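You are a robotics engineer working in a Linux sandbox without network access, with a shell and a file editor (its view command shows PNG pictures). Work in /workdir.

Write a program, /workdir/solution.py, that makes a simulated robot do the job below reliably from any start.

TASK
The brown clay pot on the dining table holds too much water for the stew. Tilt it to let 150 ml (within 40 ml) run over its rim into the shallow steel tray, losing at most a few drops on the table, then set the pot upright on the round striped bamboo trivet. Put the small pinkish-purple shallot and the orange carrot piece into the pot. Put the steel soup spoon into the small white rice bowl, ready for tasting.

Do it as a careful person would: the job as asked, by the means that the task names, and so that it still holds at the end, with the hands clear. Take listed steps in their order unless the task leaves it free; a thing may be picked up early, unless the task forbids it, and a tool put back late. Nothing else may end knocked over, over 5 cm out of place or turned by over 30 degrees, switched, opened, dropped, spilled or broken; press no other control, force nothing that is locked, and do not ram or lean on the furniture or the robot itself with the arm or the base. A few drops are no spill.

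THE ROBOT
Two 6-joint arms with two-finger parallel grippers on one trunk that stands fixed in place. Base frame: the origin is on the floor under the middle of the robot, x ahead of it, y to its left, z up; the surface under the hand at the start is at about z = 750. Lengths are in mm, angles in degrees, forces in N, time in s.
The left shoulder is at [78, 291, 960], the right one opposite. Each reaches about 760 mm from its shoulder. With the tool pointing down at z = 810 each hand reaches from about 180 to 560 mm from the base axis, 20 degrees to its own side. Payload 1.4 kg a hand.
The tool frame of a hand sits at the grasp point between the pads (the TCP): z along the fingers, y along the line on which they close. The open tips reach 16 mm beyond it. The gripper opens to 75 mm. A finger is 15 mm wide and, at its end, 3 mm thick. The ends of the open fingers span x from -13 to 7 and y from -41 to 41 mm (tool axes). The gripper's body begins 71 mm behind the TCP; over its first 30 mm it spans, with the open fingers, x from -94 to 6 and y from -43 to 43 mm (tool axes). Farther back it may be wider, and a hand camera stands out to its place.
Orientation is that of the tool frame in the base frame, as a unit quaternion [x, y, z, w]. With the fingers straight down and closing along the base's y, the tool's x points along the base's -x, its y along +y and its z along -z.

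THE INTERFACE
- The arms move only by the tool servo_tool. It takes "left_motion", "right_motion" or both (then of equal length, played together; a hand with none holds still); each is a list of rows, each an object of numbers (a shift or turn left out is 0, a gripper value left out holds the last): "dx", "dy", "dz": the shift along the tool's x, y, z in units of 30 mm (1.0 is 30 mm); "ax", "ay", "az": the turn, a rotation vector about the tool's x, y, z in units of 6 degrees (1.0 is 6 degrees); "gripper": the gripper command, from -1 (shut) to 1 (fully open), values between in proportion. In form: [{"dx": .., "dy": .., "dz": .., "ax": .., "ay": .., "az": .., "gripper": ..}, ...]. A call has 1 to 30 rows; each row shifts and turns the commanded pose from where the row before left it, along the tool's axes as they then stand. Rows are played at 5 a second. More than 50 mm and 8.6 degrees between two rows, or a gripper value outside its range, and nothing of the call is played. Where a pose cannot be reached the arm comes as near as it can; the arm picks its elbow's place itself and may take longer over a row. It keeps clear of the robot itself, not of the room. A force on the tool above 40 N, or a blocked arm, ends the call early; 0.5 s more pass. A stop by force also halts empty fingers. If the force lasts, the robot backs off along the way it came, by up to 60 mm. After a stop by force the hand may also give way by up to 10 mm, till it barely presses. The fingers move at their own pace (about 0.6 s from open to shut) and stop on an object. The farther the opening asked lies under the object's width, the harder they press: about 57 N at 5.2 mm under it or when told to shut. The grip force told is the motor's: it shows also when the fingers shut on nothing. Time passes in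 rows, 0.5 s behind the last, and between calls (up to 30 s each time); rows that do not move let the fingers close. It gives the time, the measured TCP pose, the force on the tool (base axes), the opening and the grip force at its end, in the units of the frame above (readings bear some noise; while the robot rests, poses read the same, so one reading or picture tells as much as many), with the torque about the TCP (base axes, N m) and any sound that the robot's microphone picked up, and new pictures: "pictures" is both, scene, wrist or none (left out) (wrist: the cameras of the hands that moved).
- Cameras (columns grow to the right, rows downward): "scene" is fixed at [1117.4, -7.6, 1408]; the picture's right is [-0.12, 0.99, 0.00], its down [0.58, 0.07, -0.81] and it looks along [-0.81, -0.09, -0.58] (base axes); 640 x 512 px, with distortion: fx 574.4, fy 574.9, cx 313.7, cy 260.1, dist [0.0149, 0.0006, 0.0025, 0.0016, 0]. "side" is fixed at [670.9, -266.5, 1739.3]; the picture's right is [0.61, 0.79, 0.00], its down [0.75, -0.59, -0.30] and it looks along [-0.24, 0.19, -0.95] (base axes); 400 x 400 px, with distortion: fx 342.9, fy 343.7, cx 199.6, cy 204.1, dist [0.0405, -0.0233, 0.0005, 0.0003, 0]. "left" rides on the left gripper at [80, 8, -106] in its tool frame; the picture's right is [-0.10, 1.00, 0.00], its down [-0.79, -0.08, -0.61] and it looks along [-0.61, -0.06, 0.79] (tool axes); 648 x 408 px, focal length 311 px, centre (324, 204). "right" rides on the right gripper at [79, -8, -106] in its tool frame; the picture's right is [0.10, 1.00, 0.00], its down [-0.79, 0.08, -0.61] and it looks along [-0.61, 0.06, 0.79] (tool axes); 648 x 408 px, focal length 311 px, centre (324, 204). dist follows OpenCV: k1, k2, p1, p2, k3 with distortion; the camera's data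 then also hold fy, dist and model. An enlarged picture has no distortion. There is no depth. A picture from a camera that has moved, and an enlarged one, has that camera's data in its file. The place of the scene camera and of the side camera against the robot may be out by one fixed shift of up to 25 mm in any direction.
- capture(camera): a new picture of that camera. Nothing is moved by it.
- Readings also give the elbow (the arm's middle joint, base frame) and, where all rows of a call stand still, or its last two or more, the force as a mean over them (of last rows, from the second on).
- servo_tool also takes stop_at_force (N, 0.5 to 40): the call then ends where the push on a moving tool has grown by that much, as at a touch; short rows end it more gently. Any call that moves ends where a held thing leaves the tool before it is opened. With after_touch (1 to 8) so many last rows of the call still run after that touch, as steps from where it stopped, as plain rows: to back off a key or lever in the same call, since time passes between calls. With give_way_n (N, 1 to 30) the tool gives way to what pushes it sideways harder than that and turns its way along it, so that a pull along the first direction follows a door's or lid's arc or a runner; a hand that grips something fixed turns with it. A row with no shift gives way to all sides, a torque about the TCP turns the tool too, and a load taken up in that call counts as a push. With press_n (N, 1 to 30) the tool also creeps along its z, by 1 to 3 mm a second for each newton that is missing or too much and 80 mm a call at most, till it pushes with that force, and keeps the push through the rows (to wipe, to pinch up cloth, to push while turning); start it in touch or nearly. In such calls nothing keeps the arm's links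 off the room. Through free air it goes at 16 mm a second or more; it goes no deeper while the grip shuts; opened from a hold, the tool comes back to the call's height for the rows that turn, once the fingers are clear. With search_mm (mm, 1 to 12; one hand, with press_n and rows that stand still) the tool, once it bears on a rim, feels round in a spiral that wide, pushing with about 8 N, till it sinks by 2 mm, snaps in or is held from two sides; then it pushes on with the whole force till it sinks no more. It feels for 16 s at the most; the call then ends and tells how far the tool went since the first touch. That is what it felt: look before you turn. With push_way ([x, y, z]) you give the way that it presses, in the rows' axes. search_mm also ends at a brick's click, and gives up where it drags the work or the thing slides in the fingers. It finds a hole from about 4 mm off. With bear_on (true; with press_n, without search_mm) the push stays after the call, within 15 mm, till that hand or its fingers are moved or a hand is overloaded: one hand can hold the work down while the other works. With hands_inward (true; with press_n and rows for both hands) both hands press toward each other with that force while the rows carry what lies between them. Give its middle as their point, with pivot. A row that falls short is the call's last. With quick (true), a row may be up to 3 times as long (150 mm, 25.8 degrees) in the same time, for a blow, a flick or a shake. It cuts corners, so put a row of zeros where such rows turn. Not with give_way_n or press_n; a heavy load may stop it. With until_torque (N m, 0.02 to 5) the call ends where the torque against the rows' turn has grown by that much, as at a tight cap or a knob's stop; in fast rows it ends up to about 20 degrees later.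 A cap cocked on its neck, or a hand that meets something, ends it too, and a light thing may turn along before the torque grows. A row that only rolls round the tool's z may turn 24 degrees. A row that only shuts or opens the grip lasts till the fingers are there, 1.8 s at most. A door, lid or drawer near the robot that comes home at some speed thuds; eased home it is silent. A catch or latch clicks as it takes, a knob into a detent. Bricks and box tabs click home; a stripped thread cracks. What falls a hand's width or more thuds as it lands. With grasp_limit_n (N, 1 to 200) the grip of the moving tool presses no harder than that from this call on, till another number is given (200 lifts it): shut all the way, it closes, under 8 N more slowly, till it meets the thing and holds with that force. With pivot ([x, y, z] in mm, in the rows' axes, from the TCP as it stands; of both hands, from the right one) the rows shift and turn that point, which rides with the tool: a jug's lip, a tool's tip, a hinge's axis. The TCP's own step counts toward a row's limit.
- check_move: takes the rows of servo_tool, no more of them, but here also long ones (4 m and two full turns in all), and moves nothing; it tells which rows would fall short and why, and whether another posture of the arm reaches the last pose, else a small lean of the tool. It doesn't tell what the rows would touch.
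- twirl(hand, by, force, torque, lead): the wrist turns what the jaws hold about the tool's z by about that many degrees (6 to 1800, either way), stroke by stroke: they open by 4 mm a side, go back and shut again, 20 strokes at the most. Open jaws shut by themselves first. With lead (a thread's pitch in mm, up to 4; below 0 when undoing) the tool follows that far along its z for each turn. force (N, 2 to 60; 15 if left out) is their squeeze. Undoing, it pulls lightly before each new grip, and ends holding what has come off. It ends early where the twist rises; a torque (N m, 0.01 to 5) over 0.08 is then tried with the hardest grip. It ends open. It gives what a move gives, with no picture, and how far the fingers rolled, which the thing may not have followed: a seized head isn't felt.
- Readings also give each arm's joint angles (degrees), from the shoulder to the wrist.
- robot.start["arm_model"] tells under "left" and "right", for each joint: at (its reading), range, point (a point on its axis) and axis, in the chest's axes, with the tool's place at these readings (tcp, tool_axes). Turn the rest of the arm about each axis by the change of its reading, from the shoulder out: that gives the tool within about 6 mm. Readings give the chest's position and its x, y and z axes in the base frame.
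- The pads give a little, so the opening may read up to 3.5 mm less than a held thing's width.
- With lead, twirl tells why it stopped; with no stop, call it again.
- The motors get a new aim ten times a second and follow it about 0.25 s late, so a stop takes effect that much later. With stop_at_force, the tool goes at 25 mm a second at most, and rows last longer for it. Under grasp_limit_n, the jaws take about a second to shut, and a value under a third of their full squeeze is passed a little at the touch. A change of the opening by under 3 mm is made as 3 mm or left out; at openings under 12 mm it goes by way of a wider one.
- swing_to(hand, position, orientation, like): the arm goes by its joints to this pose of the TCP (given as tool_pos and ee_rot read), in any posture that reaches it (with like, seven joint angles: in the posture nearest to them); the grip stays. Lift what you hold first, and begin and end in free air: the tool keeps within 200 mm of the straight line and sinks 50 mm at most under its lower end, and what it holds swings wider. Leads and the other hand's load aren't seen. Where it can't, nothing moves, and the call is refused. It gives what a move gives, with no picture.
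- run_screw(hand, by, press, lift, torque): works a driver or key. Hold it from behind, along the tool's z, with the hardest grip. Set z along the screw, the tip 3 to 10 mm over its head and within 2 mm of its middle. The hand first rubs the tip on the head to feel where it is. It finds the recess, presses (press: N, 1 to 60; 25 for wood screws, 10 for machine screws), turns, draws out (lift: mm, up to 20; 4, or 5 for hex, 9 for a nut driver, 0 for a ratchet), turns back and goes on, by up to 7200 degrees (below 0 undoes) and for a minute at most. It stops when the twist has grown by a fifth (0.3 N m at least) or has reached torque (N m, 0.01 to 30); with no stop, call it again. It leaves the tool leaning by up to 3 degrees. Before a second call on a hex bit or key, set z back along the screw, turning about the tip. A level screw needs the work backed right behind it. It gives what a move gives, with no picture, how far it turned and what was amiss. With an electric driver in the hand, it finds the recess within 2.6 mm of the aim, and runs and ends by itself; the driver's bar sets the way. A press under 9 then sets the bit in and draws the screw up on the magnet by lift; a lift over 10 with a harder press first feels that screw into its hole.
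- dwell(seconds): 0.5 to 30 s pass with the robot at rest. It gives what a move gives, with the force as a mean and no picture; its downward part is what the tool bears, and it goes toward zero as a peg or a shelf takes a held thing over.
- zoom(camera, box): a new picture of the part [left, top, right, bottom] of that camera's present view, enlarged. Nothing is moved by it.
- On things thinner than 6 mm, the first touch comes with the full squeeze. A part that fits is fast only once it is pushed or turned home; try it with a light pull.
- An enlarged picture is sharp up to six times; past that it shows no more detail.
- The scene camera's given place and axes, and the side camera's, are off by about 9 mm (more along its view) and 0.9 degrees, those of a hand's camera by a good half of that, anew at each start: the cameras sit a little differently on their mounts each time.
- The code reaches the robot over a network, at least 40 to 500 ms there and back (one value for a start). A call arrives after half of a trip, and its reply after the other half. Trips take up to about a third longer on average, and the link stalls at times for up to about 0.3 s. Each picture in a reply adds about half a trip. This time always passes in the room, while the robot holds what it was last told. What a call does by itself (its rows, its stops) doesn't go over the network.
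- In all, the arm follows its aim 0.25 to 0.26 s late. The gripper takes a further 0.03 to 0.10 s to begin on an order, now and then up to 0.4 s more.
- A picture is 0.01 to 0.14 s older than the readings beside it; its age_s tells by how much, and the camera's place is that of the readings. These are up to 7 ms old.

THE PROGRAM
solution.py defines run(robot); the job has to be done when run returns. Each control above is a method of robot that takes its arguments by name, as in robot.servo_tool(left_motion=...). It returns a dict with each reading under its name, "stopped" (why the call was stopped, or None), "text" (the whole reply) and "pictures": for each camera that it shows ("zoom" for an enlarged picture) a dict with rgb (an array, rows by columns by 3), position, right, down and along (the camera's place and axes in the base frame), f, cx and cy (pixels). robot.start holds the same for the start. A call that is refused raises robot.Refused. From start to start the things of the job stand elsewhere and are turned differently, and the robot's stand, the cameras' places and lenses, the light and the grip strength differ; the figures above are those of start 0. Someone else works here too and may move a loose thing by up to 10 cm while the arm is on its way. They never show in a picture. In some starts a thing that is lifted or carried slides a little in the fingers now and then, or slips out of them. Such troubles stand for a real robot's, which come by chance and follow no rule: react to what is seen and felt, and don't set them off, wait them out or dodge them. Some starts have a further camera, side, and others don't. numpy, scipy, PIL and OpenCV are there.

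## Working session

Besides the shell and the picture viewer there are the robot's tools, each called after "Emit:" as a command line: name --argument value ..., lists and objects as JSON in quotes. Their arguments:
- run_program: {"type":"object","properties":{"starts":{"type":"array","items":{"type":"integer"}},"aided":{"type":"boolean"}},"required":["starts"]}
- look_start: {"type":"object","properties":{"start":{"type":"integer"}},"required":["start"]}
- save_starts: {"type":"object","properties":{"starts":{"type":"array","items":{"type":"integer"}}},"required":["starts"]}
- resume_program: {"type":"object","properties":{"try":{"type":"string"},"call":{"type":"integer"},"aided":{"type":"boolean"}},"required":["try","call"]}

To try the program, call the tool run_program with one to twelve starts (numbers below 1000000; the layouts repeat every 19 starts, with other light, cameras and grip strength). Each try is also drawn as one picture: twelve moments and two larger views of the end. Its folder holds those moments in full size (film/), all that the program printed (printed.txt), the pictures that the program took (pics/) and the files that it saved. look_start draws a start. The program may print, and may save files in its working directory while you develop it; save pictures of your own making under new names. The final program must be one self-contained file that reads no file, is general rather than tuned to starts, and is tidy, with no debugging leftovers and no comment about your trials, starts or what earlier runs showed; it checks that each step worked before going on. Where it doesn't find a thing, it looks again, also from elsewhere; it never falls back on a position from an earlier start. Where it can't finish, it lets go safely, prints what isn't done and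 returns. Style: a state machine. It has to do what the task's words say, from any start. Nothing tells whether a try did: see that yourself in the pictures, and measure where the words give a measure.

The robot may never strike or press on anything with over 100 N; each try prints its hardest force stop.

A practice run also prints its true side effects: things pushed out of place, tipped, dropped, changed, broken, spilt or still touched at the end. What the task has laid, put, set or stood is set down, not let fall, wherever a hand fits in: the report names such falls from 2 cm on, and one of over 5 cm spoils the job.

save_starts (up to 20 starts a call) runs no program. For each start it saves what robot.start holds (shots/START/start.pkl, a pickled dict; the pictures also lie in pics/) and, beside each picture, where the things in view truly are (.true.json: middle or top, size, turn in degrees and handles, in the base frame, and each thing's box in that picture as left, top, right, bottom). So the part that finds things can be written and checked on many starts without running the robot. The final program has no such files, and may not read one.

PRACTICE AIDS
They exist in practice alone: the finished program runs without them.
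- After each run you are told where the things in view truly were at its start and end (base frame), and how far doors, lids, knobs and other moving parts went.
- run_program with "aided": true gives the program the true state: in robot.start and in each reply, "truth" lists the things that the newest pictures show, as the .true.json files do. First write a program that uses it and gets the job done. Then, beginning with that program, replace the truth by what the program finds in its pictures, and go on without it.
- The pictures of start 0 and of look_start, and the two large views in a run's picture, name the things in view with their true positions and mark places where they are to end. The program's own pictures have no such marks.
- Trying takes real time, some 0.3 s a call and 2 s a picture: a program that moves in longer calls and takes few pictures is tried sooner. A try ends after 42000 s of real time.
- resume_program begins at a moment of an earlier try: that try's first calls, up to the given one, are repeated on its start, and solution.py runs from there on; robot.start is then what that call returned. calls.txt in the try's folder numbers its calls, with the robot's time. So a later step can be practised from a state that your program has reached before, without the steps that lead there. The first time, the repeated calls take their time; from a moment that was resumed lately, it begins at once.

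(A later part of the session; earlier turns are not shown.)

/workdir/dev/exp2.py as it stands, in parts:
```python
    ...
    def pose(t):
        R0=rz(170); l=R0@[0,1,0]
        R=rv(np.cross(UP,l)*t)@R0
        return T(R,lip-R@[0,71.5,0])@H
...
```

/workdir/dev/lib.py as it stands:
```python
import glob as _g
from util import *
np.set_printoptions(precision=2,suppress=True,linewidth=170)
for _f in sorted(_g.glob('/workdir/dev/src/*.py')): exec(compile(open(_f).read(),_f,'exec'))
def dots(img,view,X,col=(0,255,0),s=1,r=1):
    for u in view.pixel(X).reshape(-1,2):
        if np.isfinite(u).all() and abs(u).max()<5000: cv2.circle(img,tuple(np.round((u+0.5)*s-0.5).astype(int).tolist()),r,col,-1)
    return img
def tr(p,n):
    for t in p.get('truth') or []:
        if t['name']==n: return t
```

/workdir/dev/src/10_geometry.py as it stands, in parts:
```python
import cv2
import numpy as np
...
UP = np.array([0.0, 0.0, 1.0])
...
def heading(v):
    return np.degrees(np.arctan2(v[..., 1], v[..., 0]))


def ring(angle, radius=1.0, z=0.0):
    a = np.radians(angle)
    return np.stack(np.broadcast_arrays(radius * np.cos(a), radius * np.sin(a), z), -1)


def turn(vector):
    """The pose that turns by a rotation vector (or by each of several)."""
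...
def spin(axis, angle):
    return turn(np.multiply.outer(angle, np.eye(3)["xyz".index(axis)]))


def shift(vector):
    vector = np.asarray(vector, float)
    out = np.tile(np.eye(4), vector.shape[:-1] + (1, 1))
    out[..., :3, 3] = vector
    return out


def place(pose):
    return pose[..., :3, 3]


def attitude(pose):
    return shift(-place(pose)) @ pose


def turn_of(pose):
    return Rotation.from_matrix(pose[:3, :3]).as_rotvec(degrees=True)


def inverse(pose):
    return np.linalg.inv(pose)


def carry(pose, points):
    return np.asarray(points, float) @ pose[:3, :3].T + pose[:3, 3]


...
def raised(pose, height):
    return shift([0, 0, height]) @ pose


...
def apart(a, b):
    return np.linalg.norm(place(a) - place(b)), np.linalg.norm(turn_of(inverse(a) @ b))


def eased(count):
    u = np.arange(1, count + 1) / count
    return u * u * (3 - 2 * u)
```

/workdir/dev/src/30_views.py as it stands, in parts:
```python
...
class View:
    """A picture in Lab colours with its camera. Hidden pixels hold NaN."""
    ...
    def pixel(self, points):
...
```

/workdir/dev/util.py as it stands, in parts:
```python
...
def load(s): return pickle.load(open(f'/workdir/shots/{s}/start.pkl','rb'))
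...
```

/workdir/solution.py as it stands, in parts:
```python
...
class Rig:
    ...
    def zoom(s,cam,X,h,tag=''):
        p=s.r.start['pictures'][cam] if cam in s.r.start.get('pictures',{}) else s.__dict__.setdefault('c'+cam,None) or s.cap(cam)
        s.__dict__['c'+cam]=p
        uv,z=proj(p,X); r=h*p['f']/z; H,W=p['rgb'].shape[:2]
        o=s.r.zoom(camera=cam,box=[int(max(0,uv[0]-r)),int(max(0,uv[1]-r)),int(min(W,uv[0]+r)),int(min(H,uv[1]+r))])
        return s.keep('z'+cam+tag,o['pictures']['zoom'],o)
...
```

```bash
cd /workdir/dev; cat > src/20_kinematics.py <<'EOF'


# ----------------------------------------------------------------------------
# The arms' build.
# ----------------------------------------------------------------------------

SIGN = {"left": -1, "right": 1}
UPPER_ARM, FOREARM, FOREARM_BEND, WRIST_LINK = 264.0, 252.25, 13.76, 74.0
WRIST_TO_TCP = np.array([44.0, 0.0, 166.3])
JOINT_LOW = np.array([-100.0, -20.0, 24.0, -80.0, 12.0, -116.0])
JOINT_HIGH = np.array([120.0, 100.0, 150.0, 82.0, 168.0, 116.0])


def shoulder(side):
    return np.array([60.0, -300.0 * SIGN[side], 960.0])


def chain(side, joints):
    """The frames of the six joints and of the tool. Joints may be stacked."""
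    q, s = np.moveaxis(np.asarray(joints, float), -1, 0), SIGN[side]
    links = [shift(shoulder(side)) @ spin("z", s * q[0]),
             shift([20, 0, 0]) @ spin("y", q[1]),
             shift([0, 0, UPPER_ARM]) @ spin("y", q[2] - FOREARM_BEND),
             shift([0, 0, FOREARM]) @ spin("y", q[3] + FOREARM_BEND),
             shift([0, 0, WRIST_LINK]) @ spin("x", s * (q[4] - 90)),
             spin("z", s * q[5]),
             shift(WRIST_TO_TCP)]
    return list(itertools.accumulate(links, np.matmul))


def tool_at(side, joints):
    return chain(side, joints)[-1]


def joints_for(side, pose):
    """The joint angles for a tool pose, or for each of several."""
    s, axes = SIGN[side], pose[..., :3, :3]
    wrist = place(pose) - axes @ WRIST_TO_TCP - shoulder(side)
    azimuth = heading(wrist)
    local = spin("z", -azimuth)[..., :3, :3] @ axes
    pitch = np.arctan2(local[..., 0, 2], local[..., 2, 2]) % (2 * np.pi)
    sway = -np.arcsin(local[..., 1, 2].clip(-1, 1))
    roll = np.arctan2(local[..., 1, 0], local[..., 1, 1])
    out = np.hypot(wrist[..., 0], wrist[..., 1]) - 20 - WRIST_LINK * np.sin(pitch)
    up = wrist[..., 2] - WRIST_LINK * np.cos(pitch)
    cosine = (out ** 2 + up ** 2 - UPPER_ARM ** 2 - FOREARM ** 2) / (2 * UPPER_ARM * FOREARM)
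    bend = np.arccos(cosine.clip(-1, 1)) - np.maximum(cosine - 1, 0) * 5
    lift = np.arctan2(out, up) - np.arctan2(FOREARM * np.sin(bend), UPPER_ARM + FOREARM * np.cos(bend))
    lift, elbow = np.degrees(lift), np.degrees(bend) + FOREARM_BEND
    return np.stack([s * azimuth, lift, elbow, np.degrees(pitch) - lift - elbow,
                     90 + s * np.degrees(sway), s * np.degrees(roll)], -1)


def leeway(side, pose):
    """How many degrees the most strained joint is from its limit."""
    joints = joints_for(side, pose)
    return np.minimum(joints - JOINT_LOW, JOINT_HIGH - joints).min(-1)


def load_torques(side, joints, point, weight):
    """The torque (N m) about each joint of a weight at a point of the tool frame."""
    frames = chain(side, joints)
    s, centre = SIGN[side], carry(frames[-1], point)
    axes = zip(frames, (2, 1, 1, 1, 0, 2), (s, 1, 1, 1, s, s))
    return np.array([sign * frame[:3, k] @ np.cross(centre - place(frame), -weight * UP)
                     for frame, k, sign in axes]) / 1000
EOF
sed -i 's/^import cv2$/import itertools\n\nimport cv2/' src/10_geometry.py
cat > t6.py <<'EOF'
from lib import *
import re
L=[l for l in open('../runs/004_start0/printed.txt') if re.match(r't\d.* right',l)]
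num=lambda s: np.array([float(x) for x in re.findall(r'-?\d+\.?\d*',s)])
S=load(0); prev=shift(S['right_tool_pos']); prev[:3,:3]=Rotation.from_quat(S['right_ee_rot']).as_matrix(); cmd=prev.copy()
for l in L:
    g=re.findall(r'\[([^\]]*)\]',l)
    if 'err' in l: p,e,er,q=[num(x) for x in g[:4]]
    else: p,q=[num(x) for x in g[:2]]; e=None
    R=shift(p)@attitude(tool_at('right',q))
    if e is not None:
        B=shift(p-e)@turn(-er)@attitude(R); cmd=cmd@inverse(prev)@B
    prev=R
    print(l[:6],'sag',q-joints_for('right',cmd),'tau',load_torques('right',q,[-14,73*np.sign((inverse(R)@[539,-16,780,1])[1]) if 0 else -73,30],8.5), np.abs(joints_for('right',R)-q).max().round(2))
print(inverse(shift([474,-39,798])@attitude(tool_at('right',[27.2,56.2,64.1,60,90.1,97.2])))@[539,-16,780,1])
EOF
python3 t6.py
```

```text
t8.3 r sag [ 0.24 -0.41  0.36  0.3   0.08 -0.35] tau [ 0.    2.48  1.42 -0.68 -0.02 -0.  ] 0.2
t11.4  sag [-0.28 -1.26  1.52 -1.09  0.15 -0.5 ] tau [ 0.    3.36  1.58 -0.55  0.33 -0.01] 0.22
t12.8  sag [-0.21 -0.9   0.63 -0.51  0.06 -0.22] tau [ 0.    3.35  1.54 -0.59  0.33 -0.  ] 0.03
t16.1  sag [-0.1  -0.62 -0.66  0.45 -0.09  0.1 ] tau [ 0.    3.35  1.49 -0.58  0.34 -0.  ] 0.05
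t17.4  sag [ 0.04 -0.62  0.1  -0.15  0.11  0.29] tau [ 0.    3.32  1.46 -0.6   0.33  0.  ] 0.3
t20.9  sag [ 0.44 -0.42 -0.5  -2.55  0.01 -0.11] tau [ 0.    3.44  1.57 -0.49  0.33 -0.01] 0.27
t24.7  sag [ 0.71  0.87  0.3  -5.68 -0.05 -0.19] tau [ 0.    3.39  1.53 -0.54  0.33 -0.01] 0.18
t29.1  sag [ 0.47  1.61  1.94 -2.88  0.48 -0.13] tau [ 0.    3.16  1.3  -0.79  0.31  0.04] 0.2
t34.3  sag [0.15 3.87 2.77 0.99 1.29 0.38] tau [ 0.    3.11  1.26 -0.86  0.31  0.05] 0.09
t48.4  sag [0.47 3.06 1.49 2.93 1.58 0.04] tau [ 0.    1.85  1.2  -0.57  0.48 -0.02] 0.15
t54.2  sag [0.36 3.14 1.91 3.64 3.33 1.39] tau [ 0.    1.81  1.25 -0.54  0.62 -0.09] 0.11
t60.1  sag [0.33 3.08 2.18 3.94 4.96 1.77] tau [ 0.    1.8   1.26 -0.54  0.77 -0.17] 0.12
t65.4  sag [0.37 2.96 2.18 3.94 5.81 2.14] tau [ 0.    1.8   1.25 -0.54  0.87 -0.22] 0.06
t69.9  sag [0.54 2.64 1.88 3.43 6.2  2.25] tau [ 0.    1.81  1.27 -0.53  0.94 -0.26] 0.03
t74.4  sag [0.5  1.78 1.93 2.7  6.4  2.59] tau [ 0.    1.79  1.24 -0.55  1.   -0.29] 0.11
t78.8  sag [0.38 1.05 1.74 2.53 6.59 2.54] tau [ 0.    1.75  1.18 -0.6   1.05 -0.31] 0.06
t83.2  sag [0.25 1.31 1.74 2.47 6.75 2.19] tau [ 0.    1.69  1.06 -0.68  1.1  -0.34] 0.12
t87.6  sag [0.42 0.99 1.93 2.02 6.99 2.71] tau [ 0.    1.68  1.03 -0.7   1.15 -0.36] 0.11
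t98.3  sag [0.08 2.58 1.71 2.81 3.14 1.17] tau [ 0.    1.81  1.27 -0.52  0.82 -0.19] 0.11
t108.3 sag [-0.06  1.41  1.94  3.04  0.65  0.22] tau [ 0.    1.91  1.35 -0.49  0.43 -0.02] 0.06
[-0.58 69.04 17.66  1.  ]
```

```bash
cd /workdir/dev; python3 - <<'EOF'
s=open('src/20_kinematics.py').read()
i=s.index('def load_torques')
s=s[:i]+'''def sag(side, joints, weight, point):
    """The degrees by which each joint gives under a weight at a point of the tool frame."""
    frames, s = chain(side, joints), SIGN[side]
    centre = place(frames[-1] @ shift(point))
    torques = [sign * (frame[..., :3, k] * np.cross(UP, centre - place(frame))).sum(-1)
               for frame, k, sign in zip(frames, (2, 1, 1, 1, 0, 2), (s, 1, 1, 1, s, s))]
    return np.degrees(np.stack(torques, -1) * np.asarray(weight)[..., None] / STIFFNESS)


def pointing_down(yaw, lean=0.0, sway=0.0):
    """A tool attitude: the camera looks toward yaw, and the fingers lean that way."""
    return spin("z", yaw) @ spin("y", 180.0 - np.asarray(lean)) @ spin("x", sway)
'''
s=s.replace("JOINT_HIGH = np.array([120.0, 100.0, 150.0, 82.0, 168.0, 116.0])\n","JOINT_HIGH = np.array([120.0, 100.0, 150.0, 82.0, 168.0, 116.0])\nSTIFFNESS = np.array([80.0, 80.0, 80.0, 10.0, 10.0, 10.0]) * 1000    # N mm a radian\n")
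open('src/20_kinematics.py','w').write(s)
EOF
sed -i 's/load_torques(.*8.5), np.abs/sag("right",q,9.5,[-5,73,30]), np.abs/' t6.py; python3 t6.py
cat > exp3.py <<'EOF'

import pickle
np.set_printoptions(precision=2,suppress=True,linewidth=170)
class A:
    def __init__(s,robot,side): s.r=robot; s.side=side; s.note(robot.start); s.aim=s.read; s.log=[]
    def note(s,o):
        s.read=shift(o[s.side+'_tool_pos']); s.read[:3,:3]=Rotation.from_quat(o[s.side+'_ee_rot']).as_matrix()
        s.q=np.delete(o[s.side+'_joint angles'],2); s.w=o[s.side+'_width']; s.o=o
    def follow(s,aims,grip=None,**kw):
        rows=[]; q0=joints_for(s.side,s.aim)
        for B in aims:
            D=inverse(s.aim)@B; s.aim=B
            rows.append(dict(zip(('dx','dy','dz','ax','ay','az'),map(float,np.r_[place(D)/30,turn_of(D)/6]))))
        if grip is not None: rows[0]['gripper']=grip/37.5-1
        for i in range(0,len(rows),30):
            o=s.r.servo_tool(**{s.side+'_motion':rows[i:i+30]},**(kw if i+30>=len(rows) else {})); s.note(o)
            if o['stopped']: print('STOPPED',o['stopped'],o['text']); s.aim=s.read; break
        qa=joints_for(s.side,s.aim)
        print(s.side,o['time_s'],'q',s.q,'lag',qa-joints_for(s.side,s.read),'dq',qa-q0,'F',o[s.side+'_wrist_force'])
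        s.log.append((q0,qa,joints_for(s.side,s.read),o[s.side+'_wrist_force']))
        return o
    def travel(s,B,**kw):
        a,b=joints_for(s.side,s.aim),joints_for(s.side,B)
        for n in range(3,200):
            P=tool_at(s.side,a+np.r_[0,eased(n)][:,None]*(b-a))
            d=np.array([apart(x,y) for x,y in zip(P,P[1:])]).max(0)
            if d[0]<45 and d[1]<8: break
        low=min(place(s.aim)[2],place(B)[2])
        P[:,2,3]=np.maximum(P[:,2,3],low)
        return s.follow(list(P[1:]),**kw)
def tr(o,n):
    for t in o.get('truth',[]):
        if t['name']==n: return t
def run(robot):
    rng=np.random.default_rng(int(abs(robot.start['pictures']['scene']['position'][0])))
    arms={s:A(robot,s) for s in SIGN}; n=[0]
    TR={t['name']:t for t in robot.start['truth']}
    def keep(tag,p):
        n[0]+=1
        pickle.dump(dict(p,tag=tag,truth=list(TR.values()),poses={k:a.read for k,a in arms.items()},q={k:a.q for k,a in arms.items()},width={k:a.w for k,a in arms.items()}),open(f'p{n[0]:03d}_{tag}.pkl','wb'))
    for k in SIGN: keep(k+'_start',robot.start['pictures'][k])
    park=lambda k: shift([270,-330*SIGN[k],990])@pointing_down(20*SIGN[k],10)
    for k in SIGN: keep(k+'_park',arms[k].travel(park(k),pictures='wrist')['pictures'][k])
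    p=robot.capture(camera='scene')['pictures']['scene']; keep('scene_all',p); v=View(p)
    names=dict(pot='clay pot',tray='steel tray',trivet='bamboo trivet',bowl='rice bowl',spoon='soup spoon')
    for k,name in names.items():
        if name not in TR: continue
        X=np.array(TR[name]['centre']); u=v.pixel(X); r=(190 if k=='tray' else 140)*p['f']/np.linalg.norm(X-p['position'])
        if not (0<u[0]<640 and 0<u[1]<512): continue
        keep('zscene_'+k,robot.zoom(camera='scene',box=[int(max(0,u[0]-r)),int(max(0,u[1]-r)),int(min(640,u[0]+r)),int(min(512,u[1]+r))])['pictures']['zoom'])
    for side,things in (('right',('tray','spoon','pot','pot','trivet')),('left',('trivet','spoon','pot','bowl','bowl'))):
        a=arms[side]
        for k in things:
            if names[k] not in TR: continue
            t=TR[names[k]]; c=np.array(t['centre']); N=3000
            yaw=rng.uniform(-180,180,N); lean=rng.uniform(0,30,N); sway=rng.normal(0,6,N)
            if k=='pot': off=ring(yaw+rng.choice([-90,90],N),73,rng.uniform(70,110,N))
            elif k=='bowl': off=ring(yaw,0,rng.uniform(70,110,N))
            elif k=='spoon': off=ring(yaw,0,rng.uniform(95,130,N))
            else: off=ring(yaw+180,rng.uniform(20,90,N),rng.uniform(100,160,N))
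            P=shift(c+off)@pointing_down(yaw,lean,sway)
            ok=np.nonzero((leeway(side,P)>4)&(place(P)[:,0]>220)&(P[:,0,3]+80*P[:,0,0]-106*P[:,0,2]>190))[0]
            if len(ok)<10: continue
            B=P[ok[0]]
            if place(B)[2]<880 or place(a.aim)[2]<880:
                q=joints_for(side,B); q0=joints_for(side,a.aim); M=tool_at(side,(q+q0)/2); M=raised(M,max(0,890-place(M)[2]))
                if leeway(side,M)>0: a.travel(M)
            keep(side+'_'+k,a.travel(B,grip=45 if k!='tray' else 75,pictures='wrist')['pictures'][side])
        a.travel(park(side))
    pickle.dump({k:a.log for k,a in arms.items()},open('log.pkl','wb'))
EOF
cat src/*.py exp3.py > ../solution.py
```

```text
t8.3 r sag [ 0.24 -0.41  0.36  0.3   0.08 -0.35] tau [0.   2.86 2.01 2.66 3.57 0.02] 0.2
t11.4  sag [-0.28 -1.26  1.52 -1.09  0.15 -0.5 ] tau [ 0.    3.68  2.26  4.45  1.64 -0.03] 0.22
t12.8  sag [-0.21 -0.9   0.63 -0.51  0.06 -0.22] tau [0.   3.67 2.23 4.19 1.62 0.01] 0.03
t16.1  sag [-0.1  -0.62 -0.66  0.45 -0.09  0.1 ] tau [0.   3.68 2.18 4.21 1.61 0.01] 0.05
t17.4  sag [ 0.04 -0.62  0.1  -0.15  0.11  0.29] tau [0.   3.65 2.16 4.13 1.59 0.  ] 0.3
t20.9  sag [ 0.44 -0.42 -0.5  -2.55  0.01 -0.11] tau [ 0.    3.75  2.25  4.83  1.64 -0.07] 0.27
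t24.7  sag [ 0.71  0.87  0.3  -5.68 -0.05 -0.19] tau [ 0.    3.71  2.21  4.48  1.62 -0.03] 0.18
t29.1  sag [ 0.47  1.61  1.94 -2.88  0.48 -0.13] tau [0.   3.52 2.03 2.83 1.51 0.11] 0.2
t34.3  sag [0.15 3.87 2.77 0.99 1.29 0.38] tau [0.   3.48 2.   2.39 1.42 0.13] 0.09
t48.4  sag [0.47 3.06 1.49 2.93 1.58 0.04] tau [0.   2.46 1.94 4.13 1.48 0.21] 0.15
t54.2  sag [0.36 3.14 1.91 3.64 3.33 1.39] tau [0.   2.44 1.99 4.42 2.87 0.64] 0.11
t60.1  sag [0.33 3.08 2.18 3.94 4.96 1.77] tau [0.   2.44 2.   4.5  4.45 1.11] 0.12
t65.4  sag [0.37 2.96 2.18 3.94 5.81 2.14] tau [0.   2.43 2.   4.49 5.4  1.4 ] 0.06
t69.9  sag [0.54 2.64 1.88 3.43 6.2  2.25] tau [0.   2.45 2.01 4.58 6.06 1.58] 0.03
t74.4  sag [0.5  1.78 1.93 2.7  6.4  2.59] tau [0.   2.42 1.99 4.43 6.63 1.77] 0.11
t78.8  sag [0.38 1.05 1.74 2.53 6.59 2.54] tau [0.   2.39 1.94 4.1  7.2  1.94] 0.06
t83.2  sag [0.25 1.31 1.74 2.47 6.75 2.19] tau [0.   2.34 1.84 3.57 7.72 2.17] 0.12
t87.6  sag [0.42 0.99 1.93 2.02 6.99 2.71] tau [0.   2.33 1.82 3.42 8.17 2.34] 0.11
t98.3  sag [0.08 2.58 1.71 2.81 3.14 1.17] tau [0.   2.44 2.01 4.64 4.82 1.22] 0.11
t108.3 sag [-0.06  1.41  1.94  3.04  0.65  0.22] tau [0.   2.5  2.06 4.72 1.35 0.07] 0.06
[-0.58 69.04 17.66  1.  ]
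```

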